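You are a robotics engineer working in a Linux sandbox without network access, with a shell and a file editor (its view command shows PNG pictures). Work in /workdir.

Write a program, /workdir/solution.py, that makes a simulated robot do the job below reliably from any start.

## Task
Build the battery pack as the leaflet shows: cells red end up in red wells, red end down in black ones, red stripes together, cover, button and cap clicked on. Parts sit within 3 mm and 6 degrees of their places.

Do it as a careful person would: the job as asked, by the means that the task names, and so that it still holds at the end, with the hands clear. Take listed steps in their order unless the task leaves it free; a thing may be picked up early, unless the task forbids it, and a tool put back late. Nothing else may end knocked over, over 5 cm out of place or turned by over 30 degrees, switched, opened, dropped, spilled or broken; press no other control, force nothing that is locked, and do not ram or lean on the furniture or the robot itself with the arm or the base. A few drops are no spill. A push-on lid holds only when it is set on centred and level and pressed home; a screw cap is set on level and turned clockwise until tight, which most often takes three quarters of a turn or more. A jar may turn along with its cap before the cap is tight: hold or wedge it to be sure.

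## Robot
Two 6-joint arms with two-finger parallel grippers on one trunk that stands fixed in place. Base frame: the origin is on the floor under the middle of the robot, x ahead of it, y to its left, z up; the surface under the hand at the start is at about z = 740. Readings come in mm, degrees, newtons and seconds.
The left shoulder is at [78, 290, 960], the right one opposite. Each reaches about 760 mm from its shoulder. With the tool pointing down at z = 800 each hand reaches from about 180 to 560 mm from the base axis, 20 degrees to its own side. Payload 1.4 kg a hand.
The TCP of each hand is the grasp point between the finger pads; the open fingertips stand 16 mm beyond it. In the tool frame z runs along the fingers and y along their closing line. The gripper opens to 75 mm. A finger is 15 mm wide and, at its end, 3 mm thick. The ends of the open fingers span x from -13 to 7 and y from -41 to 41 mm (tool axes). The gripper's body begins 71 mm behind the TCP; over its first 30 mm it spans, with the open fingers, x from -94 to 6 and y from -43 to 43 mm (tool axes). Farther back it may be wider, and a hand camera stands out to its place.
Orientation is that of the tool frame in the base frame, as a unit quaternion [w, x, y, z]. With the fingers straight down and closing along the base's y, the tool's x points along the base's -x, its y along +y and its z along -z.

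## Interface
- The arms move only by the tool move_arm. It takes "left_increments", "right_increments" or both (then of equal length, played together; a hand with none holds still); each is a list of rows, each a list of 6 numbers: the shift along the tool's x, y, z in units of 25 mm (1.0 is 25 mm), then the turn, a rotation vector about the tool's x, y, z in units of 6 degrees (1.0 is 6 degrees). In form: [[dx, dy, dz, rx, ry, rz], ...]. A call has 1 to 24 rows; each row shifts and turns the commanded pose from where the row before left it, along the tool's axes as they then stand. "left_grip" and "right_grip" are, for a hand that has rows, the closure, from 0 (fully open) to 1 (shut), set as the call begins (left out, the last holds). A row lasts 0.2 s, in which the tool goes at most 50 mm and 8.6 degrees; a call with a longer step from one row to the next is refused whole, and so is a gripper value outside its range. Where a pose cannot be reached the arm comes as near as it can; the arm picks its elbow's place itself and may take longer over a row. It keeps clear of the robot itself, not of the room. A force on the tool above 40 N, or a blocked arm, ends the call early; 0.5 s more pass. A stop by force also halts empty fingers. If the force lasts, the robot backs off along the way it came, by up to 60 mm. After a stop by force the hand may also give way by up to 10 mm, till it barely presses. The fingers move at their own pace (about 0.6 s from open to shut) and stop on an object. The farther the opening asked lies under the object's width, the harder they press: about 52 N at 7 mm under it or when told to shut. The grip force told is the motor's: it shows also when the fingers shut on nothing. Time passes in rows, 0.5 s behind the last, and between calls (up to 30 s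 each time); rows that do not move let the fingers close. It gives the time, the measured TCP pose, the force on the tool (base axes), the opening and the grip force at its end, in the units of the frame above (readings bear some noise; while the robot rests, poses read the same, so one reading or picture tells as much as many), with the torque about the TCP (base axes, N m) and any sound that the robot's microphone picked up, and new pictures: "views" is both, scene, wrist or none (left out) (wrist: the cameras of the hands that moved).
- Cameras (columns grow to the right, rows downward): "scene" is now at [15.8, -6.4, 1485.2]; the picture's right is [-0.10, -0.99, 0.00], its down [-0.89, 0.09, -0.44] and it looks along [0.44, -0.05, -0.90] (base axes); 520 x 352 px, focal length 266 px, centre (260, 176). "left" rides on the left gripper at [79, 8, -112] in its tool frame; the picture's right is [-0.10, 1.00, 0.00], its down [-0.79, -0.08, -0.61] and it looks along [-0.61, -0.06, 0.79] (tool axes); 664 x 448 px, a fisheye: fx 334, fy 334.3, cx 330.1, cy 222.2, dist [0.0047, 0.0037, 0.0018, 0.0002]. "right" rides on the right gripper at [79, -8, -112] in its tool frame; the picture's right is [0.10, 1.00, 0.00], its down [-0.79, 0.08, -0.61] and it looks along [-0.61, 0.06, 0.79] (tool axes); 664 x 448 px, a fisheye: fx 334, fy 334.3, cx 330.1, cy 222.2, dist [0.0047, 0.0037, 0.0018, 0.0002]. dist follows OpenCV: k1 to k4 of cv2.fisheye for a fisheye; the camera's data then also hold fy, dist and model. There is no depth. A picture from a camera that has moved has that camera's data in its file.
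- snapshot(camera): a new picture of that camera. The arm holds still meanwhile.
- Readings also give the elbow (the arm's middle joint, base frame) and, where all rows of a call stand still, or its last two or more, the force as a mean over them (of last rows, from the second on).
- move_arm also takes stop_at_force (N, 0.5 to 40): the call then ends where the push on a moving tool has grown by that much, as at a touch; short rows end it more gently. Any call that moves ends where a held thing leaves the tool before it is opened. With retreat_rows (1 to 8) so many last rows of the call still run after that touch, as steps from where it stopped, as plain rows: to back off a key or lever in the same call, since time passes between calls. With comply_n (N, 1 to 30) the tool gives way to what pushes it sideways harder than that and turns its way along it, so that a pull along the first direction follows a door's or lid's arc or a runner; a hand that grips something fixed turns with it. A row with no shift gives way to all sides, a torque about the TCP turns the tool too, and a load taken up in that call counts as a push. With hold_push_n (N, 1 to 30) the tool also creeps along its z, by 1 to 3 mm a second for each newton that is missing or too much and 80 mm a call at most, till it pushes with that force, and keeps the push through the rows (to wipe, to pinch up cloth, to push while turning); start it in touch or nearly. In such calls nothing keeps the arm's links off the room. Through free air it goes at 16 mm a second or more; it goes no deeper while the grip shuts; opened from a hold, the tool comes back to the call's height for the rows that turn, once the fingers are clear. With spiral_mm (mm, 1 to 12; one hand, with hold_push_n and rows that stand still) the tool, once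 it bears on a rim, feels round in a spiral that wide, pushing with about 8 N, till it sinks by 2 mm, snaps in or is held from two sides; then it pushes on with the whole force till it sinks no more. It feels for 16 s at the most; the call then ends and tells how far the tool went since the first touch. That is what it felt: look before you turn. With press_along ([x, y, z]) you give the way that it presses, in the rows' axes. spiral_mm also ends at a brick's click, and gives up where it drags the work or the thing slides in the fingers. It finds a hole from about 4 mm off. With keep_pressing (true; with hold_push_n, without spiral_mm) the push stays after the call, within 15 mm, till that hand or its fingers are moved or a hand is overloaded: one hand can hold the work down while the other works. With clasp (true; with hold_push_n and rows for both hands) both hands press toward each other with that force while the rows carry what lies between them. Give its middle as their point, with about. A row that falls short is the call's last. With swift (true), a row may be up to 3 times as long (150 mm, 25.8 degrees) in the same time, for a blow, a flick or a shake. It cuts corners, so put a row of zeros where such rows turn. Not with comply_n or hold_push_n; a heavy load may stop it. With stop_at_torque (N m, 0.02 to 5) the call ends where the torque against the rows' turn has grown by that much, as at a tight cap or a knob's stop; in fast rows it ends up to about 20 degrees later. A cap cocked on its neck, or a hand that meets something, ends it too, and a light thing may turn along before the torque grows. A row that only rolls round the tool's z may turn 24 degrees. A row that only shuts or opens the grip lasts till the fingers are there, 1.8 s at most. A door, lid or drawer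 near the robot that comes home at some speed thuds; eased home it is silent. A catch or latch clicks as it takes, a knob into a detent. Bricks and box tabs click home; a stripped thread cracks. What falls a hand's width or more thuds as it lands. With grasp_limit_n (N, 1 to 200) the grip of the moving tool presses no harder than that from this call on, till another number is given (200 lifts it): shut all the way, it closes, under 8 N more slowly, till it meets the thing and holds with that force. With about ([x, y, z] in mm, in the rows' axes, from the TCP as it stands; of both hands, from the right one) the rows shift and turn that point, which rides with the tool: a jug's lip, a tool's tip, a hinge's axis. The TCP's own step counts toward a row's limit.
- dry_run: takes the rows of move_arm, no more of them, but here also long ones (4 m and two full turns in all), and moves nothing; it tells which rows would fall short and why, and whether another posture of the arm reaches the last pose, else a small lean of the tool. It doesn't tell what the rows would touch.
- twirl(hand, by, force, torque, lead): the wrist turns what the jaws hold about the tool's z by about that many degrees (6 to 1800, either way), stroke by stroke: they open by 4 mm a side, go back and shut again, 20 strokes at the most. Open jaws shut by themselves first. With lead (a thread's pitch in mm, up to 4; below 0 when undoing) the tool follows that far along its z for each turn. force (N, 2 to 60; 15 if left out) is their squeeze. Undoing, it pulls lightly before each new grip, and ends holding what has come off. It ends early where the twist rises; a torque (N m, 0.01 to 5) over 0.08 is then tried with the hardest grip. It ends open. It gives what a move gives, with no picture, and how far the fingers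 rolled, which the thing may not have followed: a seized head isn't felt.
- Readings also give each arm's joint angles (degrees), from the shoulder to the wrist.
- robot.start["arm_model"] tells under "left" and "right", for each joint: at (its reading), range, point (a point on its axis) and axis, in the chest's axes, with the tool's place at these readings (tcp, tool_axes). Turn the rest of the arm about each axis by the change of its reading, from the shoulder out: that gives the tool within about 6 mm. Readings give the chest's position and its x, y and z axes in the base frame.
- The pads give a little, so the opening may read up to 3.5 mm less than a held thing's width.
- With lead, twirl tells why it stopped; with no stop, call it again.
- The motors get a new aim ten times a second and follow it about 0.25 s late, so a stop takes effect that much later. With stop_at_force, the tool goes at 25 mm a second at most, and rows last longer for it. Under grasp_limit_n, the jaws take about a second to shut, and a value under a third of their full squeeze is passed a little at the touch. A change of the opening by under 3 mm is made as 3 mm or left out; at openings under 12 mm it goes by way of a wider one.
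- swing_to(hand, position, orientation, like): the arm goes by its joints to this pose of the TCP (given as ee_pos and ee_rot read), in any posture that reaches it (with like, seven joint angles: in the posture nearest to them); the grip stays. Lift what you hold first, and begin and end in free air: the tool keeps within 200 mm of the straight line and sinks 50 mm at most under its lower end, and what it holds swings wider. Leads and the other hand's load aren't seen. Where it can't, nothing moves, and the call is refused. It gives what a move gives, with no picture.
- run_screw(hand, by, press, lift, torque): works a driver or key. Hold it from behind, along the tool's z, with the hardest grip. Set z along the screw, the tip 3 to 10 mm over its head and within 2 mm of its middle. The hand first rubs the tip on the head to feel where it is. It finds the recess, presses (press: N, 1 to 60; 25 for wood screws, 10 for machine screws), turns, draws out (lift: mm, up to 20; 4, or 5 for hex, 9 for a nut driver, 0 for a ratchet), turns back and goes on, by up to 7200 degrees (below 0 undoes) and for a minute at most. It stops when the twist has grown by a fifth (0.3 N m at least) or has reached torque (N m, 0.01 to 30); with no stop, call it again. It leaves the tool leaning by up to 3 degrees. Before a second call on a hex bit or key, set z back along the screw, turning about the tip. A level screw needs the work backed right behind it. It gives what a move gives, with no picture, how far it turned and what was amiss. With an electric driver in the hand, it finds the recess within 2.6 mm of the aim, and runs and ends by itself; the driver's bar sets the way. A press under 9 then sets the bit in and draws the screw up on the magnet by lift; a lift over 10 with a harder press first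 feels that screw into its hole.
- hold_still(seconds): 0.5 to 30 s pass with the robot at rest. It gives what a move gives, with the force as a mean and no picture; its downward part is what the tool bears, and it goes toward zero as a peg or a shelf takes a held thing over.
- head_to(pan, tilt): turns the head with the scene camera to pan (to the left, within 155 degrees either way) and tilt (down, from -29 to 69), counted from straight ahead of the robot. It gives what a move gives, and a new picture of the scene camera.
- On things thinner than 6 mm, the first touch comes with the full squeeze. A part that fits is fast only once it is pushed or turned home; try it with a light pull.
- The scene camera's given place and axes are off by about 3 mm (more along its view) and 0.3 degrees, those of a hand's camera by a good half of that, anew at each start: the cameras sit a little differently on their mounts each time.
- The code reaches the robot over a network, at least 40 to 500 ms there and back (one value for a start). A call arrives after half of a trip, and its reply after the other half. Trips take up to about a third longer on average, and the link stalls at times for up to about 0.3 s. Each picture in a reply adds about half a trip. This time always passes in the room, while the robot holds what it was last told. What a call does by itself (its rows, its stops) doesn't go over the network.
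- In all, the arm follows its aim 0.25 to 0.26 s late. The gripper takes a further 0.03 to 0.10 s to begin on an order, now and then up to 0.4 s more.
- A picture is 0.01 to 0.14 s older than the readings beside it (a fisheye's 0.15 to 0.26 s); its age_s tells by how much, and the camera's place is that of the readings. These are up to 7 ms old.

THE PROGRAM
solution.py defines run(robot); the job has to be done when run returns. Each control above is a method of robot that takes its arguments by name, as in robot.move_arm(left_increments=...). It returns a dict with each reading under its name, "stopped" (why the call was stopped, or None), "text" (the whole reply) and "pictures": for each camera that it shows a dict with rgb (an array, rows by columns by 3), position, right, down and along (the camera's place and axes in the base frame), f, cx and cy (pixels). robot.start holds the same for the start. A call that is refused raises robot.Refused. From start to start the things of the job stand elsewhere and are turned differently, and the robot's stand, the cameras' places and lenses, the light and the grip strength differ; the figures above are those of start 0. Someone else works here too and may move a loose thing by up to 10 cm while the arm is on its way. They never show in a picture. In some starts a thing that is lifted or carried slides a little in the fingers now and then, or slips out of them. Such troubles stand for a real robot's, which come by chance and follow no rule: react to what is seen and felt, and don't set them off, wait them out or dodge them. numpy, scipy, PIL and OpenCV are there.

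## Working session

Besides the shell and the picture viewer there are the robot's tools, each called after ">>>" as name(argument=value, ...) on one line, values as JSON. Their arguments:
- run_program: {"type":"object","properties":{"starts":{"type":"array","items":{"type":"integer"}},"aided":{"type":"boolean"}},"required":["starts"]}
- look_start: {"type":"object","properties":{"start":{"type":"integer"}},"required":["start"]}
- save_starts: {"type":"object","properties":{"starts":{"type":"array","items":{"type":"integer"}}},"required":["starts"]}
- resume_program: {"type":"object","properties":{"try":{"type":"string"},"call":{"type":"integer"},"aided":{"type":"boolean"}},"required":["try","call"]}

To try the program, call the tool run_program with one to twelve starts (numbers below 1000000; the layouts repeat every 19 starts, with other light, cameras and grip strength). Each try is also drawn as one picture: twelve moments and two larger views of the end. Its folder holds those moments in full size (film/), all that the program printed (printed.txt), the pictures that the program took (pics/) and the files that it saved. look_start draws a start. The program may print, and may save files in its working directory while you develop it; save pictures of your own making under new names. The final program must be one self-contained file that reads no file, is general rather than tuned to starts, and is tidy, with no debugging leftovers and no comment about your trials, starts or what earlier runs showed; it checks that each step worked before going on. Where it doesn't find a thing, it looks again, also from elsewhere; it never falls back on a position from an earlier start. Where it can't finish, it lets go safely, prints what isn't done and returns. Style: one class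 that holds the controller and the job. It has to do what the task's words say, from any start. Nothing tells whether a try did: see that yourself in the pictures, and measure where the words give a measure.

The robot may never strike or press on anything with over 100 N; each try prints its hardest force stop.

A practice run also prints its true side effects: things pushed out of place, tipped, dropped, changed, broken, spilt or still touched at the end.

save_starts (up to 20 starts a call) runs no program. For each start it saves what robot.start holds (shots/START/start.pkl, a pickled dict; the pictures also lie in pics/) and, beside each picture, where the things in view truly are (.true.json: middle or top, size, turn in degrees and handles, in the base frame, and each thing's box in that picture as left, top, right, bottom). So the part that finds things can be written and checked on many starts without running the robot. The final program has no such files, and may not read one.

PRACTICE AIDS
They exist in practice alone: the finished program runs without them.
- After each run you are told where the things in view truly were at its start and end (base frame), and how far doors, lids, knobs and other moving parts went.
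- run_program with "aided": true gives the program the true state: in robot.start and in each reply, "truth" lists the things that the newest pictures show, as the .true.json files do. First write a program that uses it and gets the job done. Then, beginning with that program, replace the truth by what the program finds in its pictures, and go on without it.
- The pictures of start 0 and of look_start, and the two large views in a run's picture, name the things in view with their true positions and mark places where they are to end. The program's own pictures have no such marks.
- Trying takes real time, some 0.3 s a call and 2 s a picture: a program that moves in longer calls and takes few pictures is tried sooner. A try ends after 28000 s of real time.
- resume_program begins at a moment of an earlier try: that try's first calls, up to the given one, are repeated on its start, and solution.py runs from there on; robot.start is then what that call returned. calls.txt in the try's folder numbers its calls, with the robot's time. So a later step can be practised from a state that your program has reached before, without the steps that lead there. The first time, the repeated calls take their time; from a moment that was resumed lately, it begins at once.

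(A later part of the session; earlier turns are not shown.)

View /workdir/v/a.png

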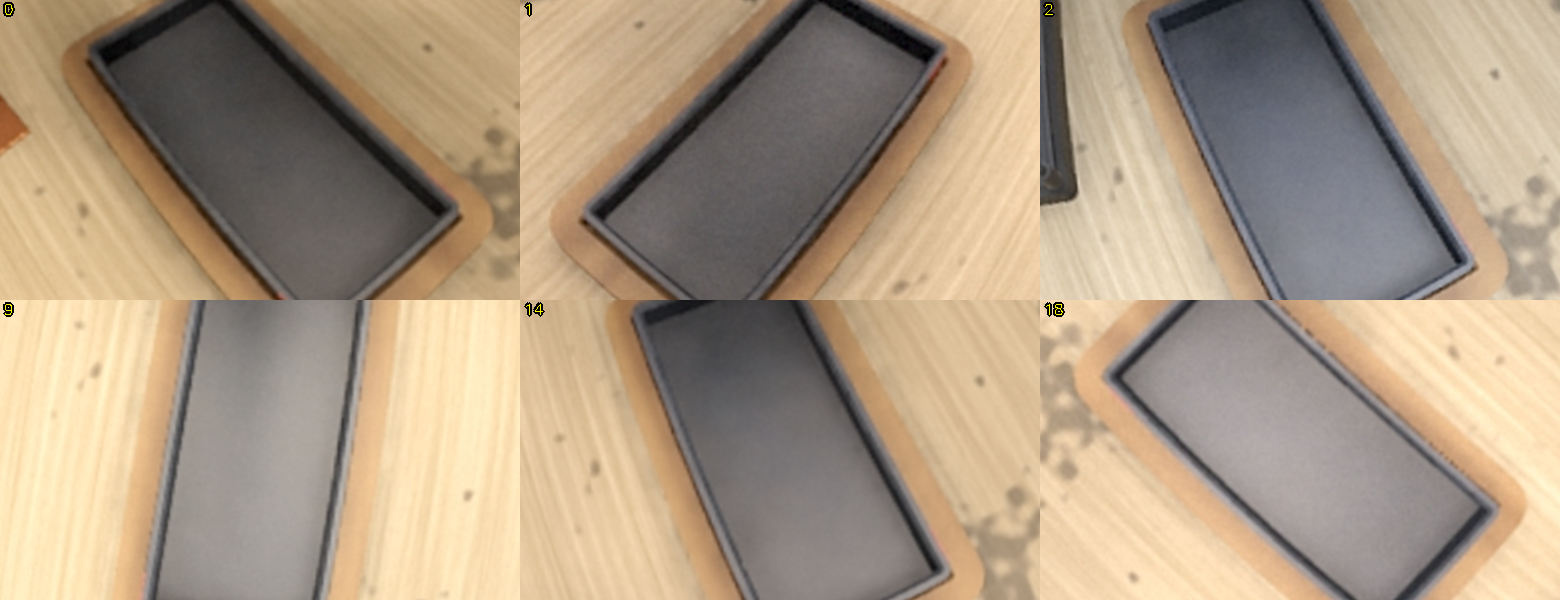

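```bash
cd /workdir && ls && wc -l src/*.py && grep -n "find_red_end\|TRAY_STRIPES" src/*.py
```

```text
004_start12_V.pkl
004_start12_W.pkl
004_start5_V.pkl
004_start5_W.pkl
W.pkl
__pycache__
ba.py
body.py
body2.py
body3.py
body4.py
body5.py
body6.py
build.sh
cal.py
cal2.py
crop.py
crops.py
dev
dg.py
dims.json
dims.py
ed.py
em.py
ex.sh
explib.py
fing.py
ft.py
fv.py
gv.py
jl.py
joint.py
kin.py
lag.py
lag2.py
leaf.py
lg.sh
lib.py
m.py
meas.py
off.py
par.sh
pd.py
pics
pl.py
pl2.py
pt.py
rect.py
res.sh
rib.py
runs
rv.py
sb.sh
shots
solution.py
src
src_v1
src_v2
src_v3
src_v4
src_v5
src_v6
st.py
start0
t.py
t1.py
t10.py
t11.py
t11r.py
t12.py
t13.py
t2.py
t3.py
t4.py
t5.py
t6.py
t7.py
t8.py
t9.py
top.py
top2.py
tri.py
truth.py
v
    97 src/a_geom.py
   125 src/b_solid.py
    91 src/c_parts.py
   204 src/d_vision.py
   108 src/e_arm.py
   306 src/f_find.py
   156 src/g_paths.py
   346 src/h_plan.py
   364 src/k_robot.py
   286 src/l_job.py
  2083 total
src/c_parts.py:34:TRAY_STRIPES = model(TRAY.solids[1:])
src/k_robot.py:346:    def find_red_end(self):
src/k_robot.py:350:        if view and presence(thing(TRAY_STRIPES, tray.pose @ REVERSED), view, self.things()) > 0.6:
src/l_job.py:276:            self.find_red_end()
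```

```bash
cd /workdir && cat src/k_robot.py
```

```text
# ---------------------------------------------------------------- the controller

UNMODELLED = spread(0.6, 0.6, 0.6, 0.2, 0.2, 0.2)
PARKED = np.array([-25.0, -22, 122, 78, 90, -25])
PADS = (0, 0, TIP - 4)  # where the fingers bear on a part
PAD_POINTS = [(x, 0, TIP - z) for x in (-6, 0, 6) for z in (0, 5, 10)]
SPIRAL = np.vstack([apply(turn("z", 60 * np.arange(22)), (1, 0, 0)) * np.linspace(0.6, 2.8, 22)[:, None],
                    np.zeros((2, 3))])
OFFSETS = apply(turn("z", [0, 0, 0, 120, 240, 60, 180, 300]), (1, 0, 0)) * np.c_[[0, 0, 1.3, 1.3, 1.3, 2.3, 2.3, 2.3]]


class Setback(Exception):
    """A step has failed; it may be tried in another way."""


class Stuck(Exception):
    """The job cannot go on."""


class PackBuilder:
    def __init__(self, robot):
        self.robot, self.reading = robot, robot.start
        self.arms = {hand: Record(command=self.read_pose(hand), droop=np.zeros(6), friction=FRICTION, bias=np.zeros(3),
                                  parked=False, held=None, calibration=UNCALIBRATED,
                                  cov=np.diag(CALIBRATION_SIGMA ** 2), sightings=[], nudge=np.eye(4),
                                  mount=inv(self.read_pose(hand)) @ make_view(robot.start["pictures"][hand]).pose,
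                                  gain=np.ones(3, np.float32))
                     for hand in HANDS}
        self.bench, self.fixtures, self.furniture, self.pack, self.loose = None, None, [], [], []
        self.attempt, self.barred = None, []  # the hand and tool pose that are being tried, and those that have failed
        self.focus, self.survey = None, []  # where a missing part is sought first, and the last views of the bench
        self.clicked, self.unclicked = False, None  # whether a click was heard, and the part that sat but gave none

    # ------------------------------------------------------------ readings

    def order(self, control, **arguments):
        """Calls one of the robot's controls, keeps its readings and listens for a click."""
        reply = getattr(self.robot, control)(**arguments)
        self.clicked |= any(sound in str(reply.get("heard")) for sound in ("snap", "click"))
        self.reading = reply if "clock" in reply else self.reading
        return reply

    def read_pose(self, hand):
        w, *vector = self.reading[hand + "_ee_rot"]
        return pose(self.reading[hand + "_ee_pos"], Rotation.from_quat([*vector, w]).as_matrix())

    def joints(self, hand):
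        return joints_for(hand, self.read_pose(hand))

    def opening(self, hand):
        return max(0.0, self.reading[hand + "_width"])

    def tool(self, hand):
        """The true pose of the tool."""
        return true_tool(hand, self.arms[hand].calibration, self.joints(hand)) @ self.arms[hand].nudge

    def joints_to(self, hand, tool):
        return readings_for(hand, self.arms[hand].calibration, tool @ inv(self.arms[hand].nudge))

    def calibrations(self):
        return {hand: arm.calibration for hand, arm in self.arms.items()}

    def things(self, *but):
        return [t for t in self.furniture + self.pack + self.loose if t not in but]

    def obstacles(self, *but):
        return self.things(*but) + [self.fixtures]

    def bar_attempt(self, times=1):
        """Makes the planner shun what is being tried."""
        self.barred += [self.attempt] * times if self.attempt else []

    # ------------------------------------------------------------ moving

    def play(self, commands, opening=None, look=False):
        """Sends joint angles, one set for each row, to one hand or both. Tells whether all rows ran."""
        rows = {}
        for hand, joints in commands.items():
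            last, rows[hand] = self.arms[hand].command, []
            for T in tool_at(hand, joints):
                for step in line_between(last, T, 48, 8.3):
                    rows[hand].append((twist_between(np.eye(4), inv(last) @ step) / np.repeat([25, 6], 3), step))
                    last = step
        count = max(map(len, rows.values())) + 2 * look
        for first in range(0, count, 24):
            arguments = {"views": "wrist" if look and first + 24 >= count else "none"}
            for hand, all_rows in rows.items():
                some = (all_rows + [(np.zeros(6), all_rows[-1][1])] * count)[first:min(first + 24, count)]
                arguments[hand + "_increments"] = [row.round(6).tolist() for row, _ in some]
                self.arms[hand].command = some[-1][1]
                if opening is not None:
                    arguments[hand + "_grip"] = float(np.clip(1 - opening / 75, 0, 1))
            reply = self.order("move_arm", **arguments)
            stopped = reply["stopped"] or ""
            if stopped or "out of reach" in reply["text"]:
                for hand in commands:
                    self.focus = self.tool(hand)[:3, 3]
                    self.anchor(hand)
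                    if "left the tool" in stopped and self.arms[hand].held:
                        self.lose(hand)
                return False
        return True

    def anchor(self, hand):
        """Makes the arm's present pose its commanded one."""
        self.arms[hand].command = self.read_pose(hand)
        try:
            self.order("swing_to", hand=hand, position=self.reading[hand + "_ee_pos"],
                       orientation=self.reading[hand + "_ee_rot"], like=self.reading[hand + "_joint angles"])
        except self.robot.Refused:
            pass

    def follow(self, hand, joints, opening=None, look=False):
        """Leads the joints through the given angles, each ahead of its droop and friction, and learns both."""
        arm = self.arms[hand]
        leads = [np.clip((joints_for(hand, arm.command) - arm.droop - self.joints(hand)) / arm.friction, -1, 1)]
        for change in np.diff(np.vstack([self.joints(hand), joints]), axis=0):
            leads.append(np.clip(leads[-1] + change / 0.08, -1, 1))
        arm.parked = False
        done = self.play({hand: joints + arm.droop + arm.friction * leads[1:]}, opening, look)
        miss, error = self.read_pose(hand)[:3, 3] - tool_at(hand, joints[-1])[:3, 3], joints[-1] - self.joints(hand)
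        if done and length(miss) < 7 and miss[2] < 2.5:
            arm.droop = np.clip(arm.droop + 0.12 * error, -0.8, 0.8)
            arm.friction = np.clip(arm.friction + 0.05 * error * leads[-1], 0.4 * FRICTION, 2 * FRICTION)
        return done

    def glide(self, hand, *tools, step=8, opening=None, look=False):
        """Moves the tool in straight lines through the given poses."""
        poses = [line_between(a, b, step, step / 2) for a, b in zip((self.tool(hand), *tools), tools)]
        return self.follow(hand, self.joints_to(hand, pose(self.arms[hand].bias) @ np.vstack(poses)), opening, look)

    def approach(self, hand, tool, step):
        """Glides toward the work through free air. A clear miss is made up for until the tool travels on."""
        arm = self.arms[hand]
        self.glide(hand, tool, step=step, look=True)
        miss = (self.tool(hand) - tool)[:3, 3]
        arm.bias = np.clip(arm.bias - 0.6 * unit(miss) * max(0, length(miss) - 1.2), -3, 3)

    def push(self, hand, forces, tool=None):
        """Bears on what the fingers touch with one force for each row, by commanding the soft joints beyond it."""
        q = self.joints(hand) if tool is None else self.joints_to(hand, pose(self.arms[hand].bias) @ tool)
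        frames = joint_frames(hand, q)
        beyond = np.degrees(torques(hand, frames, apply(frames[-1], PADS), forces) / STIFFNESS)
        self.play({hand: q + self.arms[hand].droop + beyond})

    def set_jaws(self, hand, opening):
        self.play({hand: joints_for(hand, self.arms[hand].command)[None]}, opening)

    def travel(self, hand, joints, opening=None, look=False):
        """Goes through free air to the given joint angles, with the other arm aside. An empty hand keeps high."""
        arm, other = self.arms[hand], HANDS[hand == "left"]
        if not self.arms[other].parked and joints is not PARKED:
            self.park(other)
        arm.bias, width = np.zeros(3), max(self.opening(hand), opening or 0)
        cloud = np.vstack([hand_cloud(width), *([part_cloud(arm.held.model, arm.held.in_tool)] if arm.held else [])])
        lowest = self.bench.pose[2, 3] + (0 if arm.held else 95)
        for leeway in (7, 12, 12):
            path = find_path(hand, arm.calibration, self.joints(hand), joints, cloud, width, self.obstacles(), lowest)
            done = self.follow(hand, paced(path), opening, look)
            if length(tool_at(hand, joints)[:3, 3] - self.read_pose(hand)[:3, 3]) < leeway:
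                return True
            if done:
                self.anchor(hand)
            if arm.held:
                self.look(hand)
        return False

    def go_to(self, hand, tool, opening=None):
        """Travels to a tool pose and looks."""
        if not self.travel(hand, self.joints_to(hand, tool), opening, look=True):
            self.bar_attempt(2)
            raise Setback("the arm did not get there")
        return self.look(hand)

    def park(self, hand):
        self.travel(hand, PARKED)
        self.arms[hand].parked = True

    # ------------------------------------------------------------ looking

    def picture(self, hand):
        pictures = self.reading["pictures"]
        return pictures.pop(hand) if hand in pictures else self.order("snapshot", camera=hand)["pictures"][hand]

    def find_mount(self, hand, picture):
        """The fingers in the picture tell how the camera sits on the hand."""
        arm, (*fingers, palm) = self.arms[hand], hand_things(np.eye(4), self.opening(hand))
        cov = spread(0.9, 0.9, 3, 0.03, 0.03, 0.03, axes=arm.mount)
        fit = fit_camera(make_view(picture, arm.mount), fingers, [palm], cov, reaches=(10, 6, 3))
        arm.mount = fit.pose if fit.support > 0.5 else arm.mount

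    def look(self, hand):
        """A picture of the hand's camera. It tells the camera's true pose, and how a part lies in the fingers."""
        arm, q = self.arms[hand], self.joints(hand)
        view = make_view(self.picture(hand), self.tool(hand) @ arm.mount)
        view.blockers, view.gain = hand_things(self.tool(hand), self.opening(hand)), arm.gain
        if arm.held:
            self.see_grip(hand, view)
        view = from_elsewhere(view, true_tool(hand, arm.calibration, q) @ arm.mount)
        motion = camera_motion(hand, arm.calibration, q, arm.mount)
        marks, strain = [self.bench, *self.pack], length(arm.command[:3, 3] - self.read_pose(hand)[:3, 3])
        unmodelled = UNMODELLED * max(1, strain / 6) ** 2
        fit = find_camera(view, marks, self.things(*marks), motion @ arm.cov @ motion.T + unmodelled)
        if fit.support > 0.55 and fit.count > 30:
            weight = np.linalg.inv(np.linalg.inv(fit.information + 1e-6 * np.eye(6)) + unmodelled)
            arm.sightings.append(Record(q=q, camera=fit.pose, weight=weight))
            arm.calibration, arm.cov = calibrate(hand, arm.calibration, arm.sightings, arm.mount)
            view = from_elsewhere(view, fit.pose)
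        arm.nudge = inv(true_tool(hand, arm.calibration, q)) @ view.pose @ inv(arm.mount)
        balance(view, self.things())
        arm.gain = view.gain
        return view

    def lose(self, hand):
        name, self.arms[hand].held = self.arms[hand].held.model.name, None
        self.focus, self.attempt = self.tool(hand)[:3, 3], None
        raise Setback(f"the {name} slipped out")

    def see_grip(self, hand, view):
        """Measures the held part's pose in the fingers: as it was gripped, unless the picture clearly differs."""
        held, tool, others = self.arms[hand].held, self.tool(hand), self.things()
        lever = apply(tool @ held.in_tool, held.model.middle) - apply(tool, PADS)
        sunk, fit, slid = inv(tool) @ shift(z=-10) @ tool @ held.in_tool, None, False
        for start, scale, enough in ((held.gripped, 0.6, 0.72), (held.in_tool, 1.5, 0.72),
                                     (held.in_tool, 4, 0.6), (sunk, 5, 0)):
            cov = spread(scale, 0.3 * scale, 0.8 * scale, 0.6 * scale, 2.2 * scale, 0.6 * scale, axes=tool, lever=lever)
            trial = fit_things([thing(held.model, tool @ start)], [view], others, cov, True, (4, 3, 2))
            at_pads = distance_to(apply(tool, PAD_POINTS), [thing(held.model, trial.pose)], 10).min() < 2.5
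            if fit is None or at_pads and trial.support > fit.support + 0.07 and not presence(
                    thing(held.model, trial.pose), view, others, [thing(held.model, fit.pose)]) < 0.5:
                fit, slid = trial, fit is not None
            if fit.support > enough:
                break
        doubtful = held.grasp.width < THIN and fit.support < 0.6
        unseen = doubtful and presence(thing(held.model, fit.pose), view, others) < 0.4
        if unseen or self.opening(hand) < min(held.grasp.width - 4.5, 1):
            self.lose(hand)
        if fit.support > 0.45:
            held.in_tool = moved(held.in_tool, twist_between(held.in_tool, inv(tool) @ fit.pose) * (1 if slid else 0.6))
            held.gripped = held.in_tool if slid else held.gripped
        view.blockers.append(thing(held.model, tool @ held.in_tool))

    def refit(self, part, views, cov):
        """Measures a part's pose anew. Tells whether the pictures show it there; None if it is hidden."""
        others = self.things(part)
        fit = fit_things([part], views, others, cov, True, (4, 3, 2))
        share = mean_presence(thing(part.model, fit.pose), views, others)
        if fit.count < 25 and np.isnan(share):
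            return None
        shown = bool(fit.support > (0.4 if share > 0.8 else 0.72 if share <= 0.55 else 0.5))
        part.pose = fit.pose if shown else part.pose
        return shown

    def mistaken(self, part, view):
        """Whether a near view shows that a part only seemed to lie as was thought. If so, its pose is put right."""
        cov = spread(2, 2, 1, 1, 1, 2)
        own, *rivals = (fit_things([thing(part.model, part.pose @ T)], [view], self.things(part), cov, True)
                        for T in part.model.lookalikes)
        better = [fit for fit in rivals if fit.support > max(own.support + 0.06, 0.62) and fit.count > 0.7 * own.count]
        part.pose = max(better, key=lambda fit: fit.support).pose if better else part.pose
        return bool(better)

    def look_at(self, point, distance=300, hands=HANDS, unlike=(), side=None):
        """A picture of a point from where a hand gets easily: from a given side, or unlike the given views."""
        options = []
        for hand in hands:
            tools, cost = viewpoints(hand, self.arms[hand].mount, point, distance)
            q, eyes = self.joints_to(hand, tools), apply(tools, self.arms[hand].mount[:3, 3])
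            cost = cost + np.maximum(0, -SIDE[hand] * point[1] / 40) + 2 * self.arms[hand].parked
            cost += 20 * (cast(self.furniture, point + 20 * UP, unit(eyes - point)).depth < distance)
            cost += 0 if side is None else (angle_between(eyes - point, side) / 6) ** 2
            for view in unlike:
                cost += 12 * np.exp(-(angle_between(eyes - point, view.pose[:3, 3] - point) / 20) ** 2)
            reached = (range_left(q) > 4) & (body_room(hand, q, 0) > 12)
            options += [(cost[k], hand, tools[k], q[k]) for k in np.flatnonzero(reached)]
        for _, hand, tool, q in sorted(options, key=lambda option: option[0]):
            if clearance(tool, hand_cloud(0), self.obstacles()) > 25 and self.travel(hand, q, opening=0, look=True):
                return self.look(hand)
        return None

    # ------------------------------------------------------------ finding

    def find_furniture(self):
        """With both arms aside, the head camera finds the bench and the leaflet."""
        for hand in HANDS:
            self.find_mount(hand, self.reading["pictures"].pop(hand))
        self.play({hand: np.linspace(self.joints(hand), PARKED, 9)[1:] for hand in HANDS})
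        for hand in HANDS:
            self.anchor(hand)
            self.arms[hand].parked = True
        for pan, tilt in ((0, 62), (15, 55), (-15, 55), (0, 68), (0, 45)):
            view = make_view(self.order("head_to", pan=pan, tilt=tilt)["pictures"]["scene"])
            fit = find_bench(view, 740 + BOARD_HEIGHT)
            if fit.support > 0.6:
                break
        else:
            raise Stuck("the bench is not to be seen")
        self.bench, self.fixtures, self.focus = thing(BENCH, fit.pose), thing(FIXTURES, fit.pose), fit.pose[:3, 3]
        self.pack = [thing(TRAY, fit.pose, seat=TRAY_SEAT, way_round=np.eye(4))]
        self.furniture = [self.bench, thing(LEAFLET, find_leaflet(view, fit.pose).pose), thing(TRUNK, np.eye(4)),
                          *(thing(shape, fit.pose) for shape in (GROUND, STAND, SURROUNDINGS))]

    def missing(self):
        """The models of the parts whose whereabouts are not known."""
        wanted = [seat.part for seat in SEATS]
        for t in self.pack[1:] + self.loose + [arm.held for arm in self.arms.values() if arm.held]:
            wanted.remove(t.model)
        return wanted

    def gone(self, views, within=330):
        """The loose parts that the views show to be no longer where they were."""
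        def is_gone(part):
            near = [view for view in views if length(view.pose[:3, 3] - part.pose[:3, 3]) < within]
            return (mean_presence(part, near, self.things(part)) < 0.45
                    and fit_things([part], near, self.things(part), UNMODELLED).support < 0.55)

        return [part for part in self.loose if is_gone(part)]

    def search(self, views):
        """Forgets the parts that are gone and looks in the views for the missing ones, the large ones first."""
        gone = self.gone(views, 450)
        self.loose = [part for part in self.loose if part not in gone]
        for group in ((COVER, CIRCUIT), (COVER, CIRCUIT, CRADLE, CELL), (), (), None):
            wanted = [shape for shape in self.missing() if not group or shape in group]
            if wanted and (group is None or len(self.missing()) > 3):
                self.loose += find_parts(wanted, views, self.things(), self.bench.pose, thorough=group is None)

    def search_near(self, point):
        views = []
        while self.missing() and len(views) < 4:
            view = self.look_at(point * (1, 1, 0) + UP * self.bench.pose[2, 3], unlike=views)
            if view is None:
                break
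            views.append(view)
            if len(views) > 1:
                self.search(views)

    def search_everywhere(self):
        """Pictures of the whole bench, each half by the hand on its side, and from other angles than last time."""
        spots = ((70, -70), (110, -170), (280, -170), (430, -130), (380, 50), (230, 60), (60, 60))
        views = [self.look_at(apply(self.bench.pose, (-SIDE[hand] * x, y, 0)), hands=[hand], unlike=self.survey)
                 for hand in HANDS for x, y in spots]
        self.survey = [view for view in views if view]
        self.search(self.survey)

    def find_red_end(self):
        """The tray fits its nest either way round. A slanting view tells at which end its red stripe is."""
        tray = self.pack[0]
        view = self.look_at(tray.pose[:3, 3], 220, side=UP - tray.pose[:3, 1])
        if view and presence(thing(TRAY_STRIPES, tray.pose @ REVERSED), view, self.things()) > 0.6:
            tray.pose = tray.pose @ REVERSED

    def find_top(self, button):
        """The button's long faces are alike but for the ribs on its top. Turns its frame to the likeliest of them."""
        rolls = pose(BUTTON.middle) @ turn("y", np.arange(0, 360, 90)) @ pose(-BUTTON.middle)
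        scores = np.full(4, np.nan)
        for corner in sorted((button.pose @ turn("y", np.arange(45, 360, 90)))[:, :3, 2], key=lambda corner: corner[0]):
            if corner[2] > -0.3 and not (scores > 3.2).any():
                view = self.look_at(apply(button.pose, BUTTON.middle), 175, side=unit(corner * (1, 1, 0)) + UP)
                if view and self.refit(button, [view], spread(1.5, 1.5, 0.5, 0.7, 0.7, 2)):
                    ribs = [ribbing(thing(BUTTON, T), view, self.things(button)) for T in button.pose @ rolls]
                    scores = np.fmax(scores, ribs)
        merit = np.nan_to_num(np.maximum(scores - 2.2, -1.2)) + (-3 if button is self.unclicked else 1.5, 0, -0.2, 0)
        button.pose, self.unclicked = button.pose @ rolls[merit.argmax()], None
```

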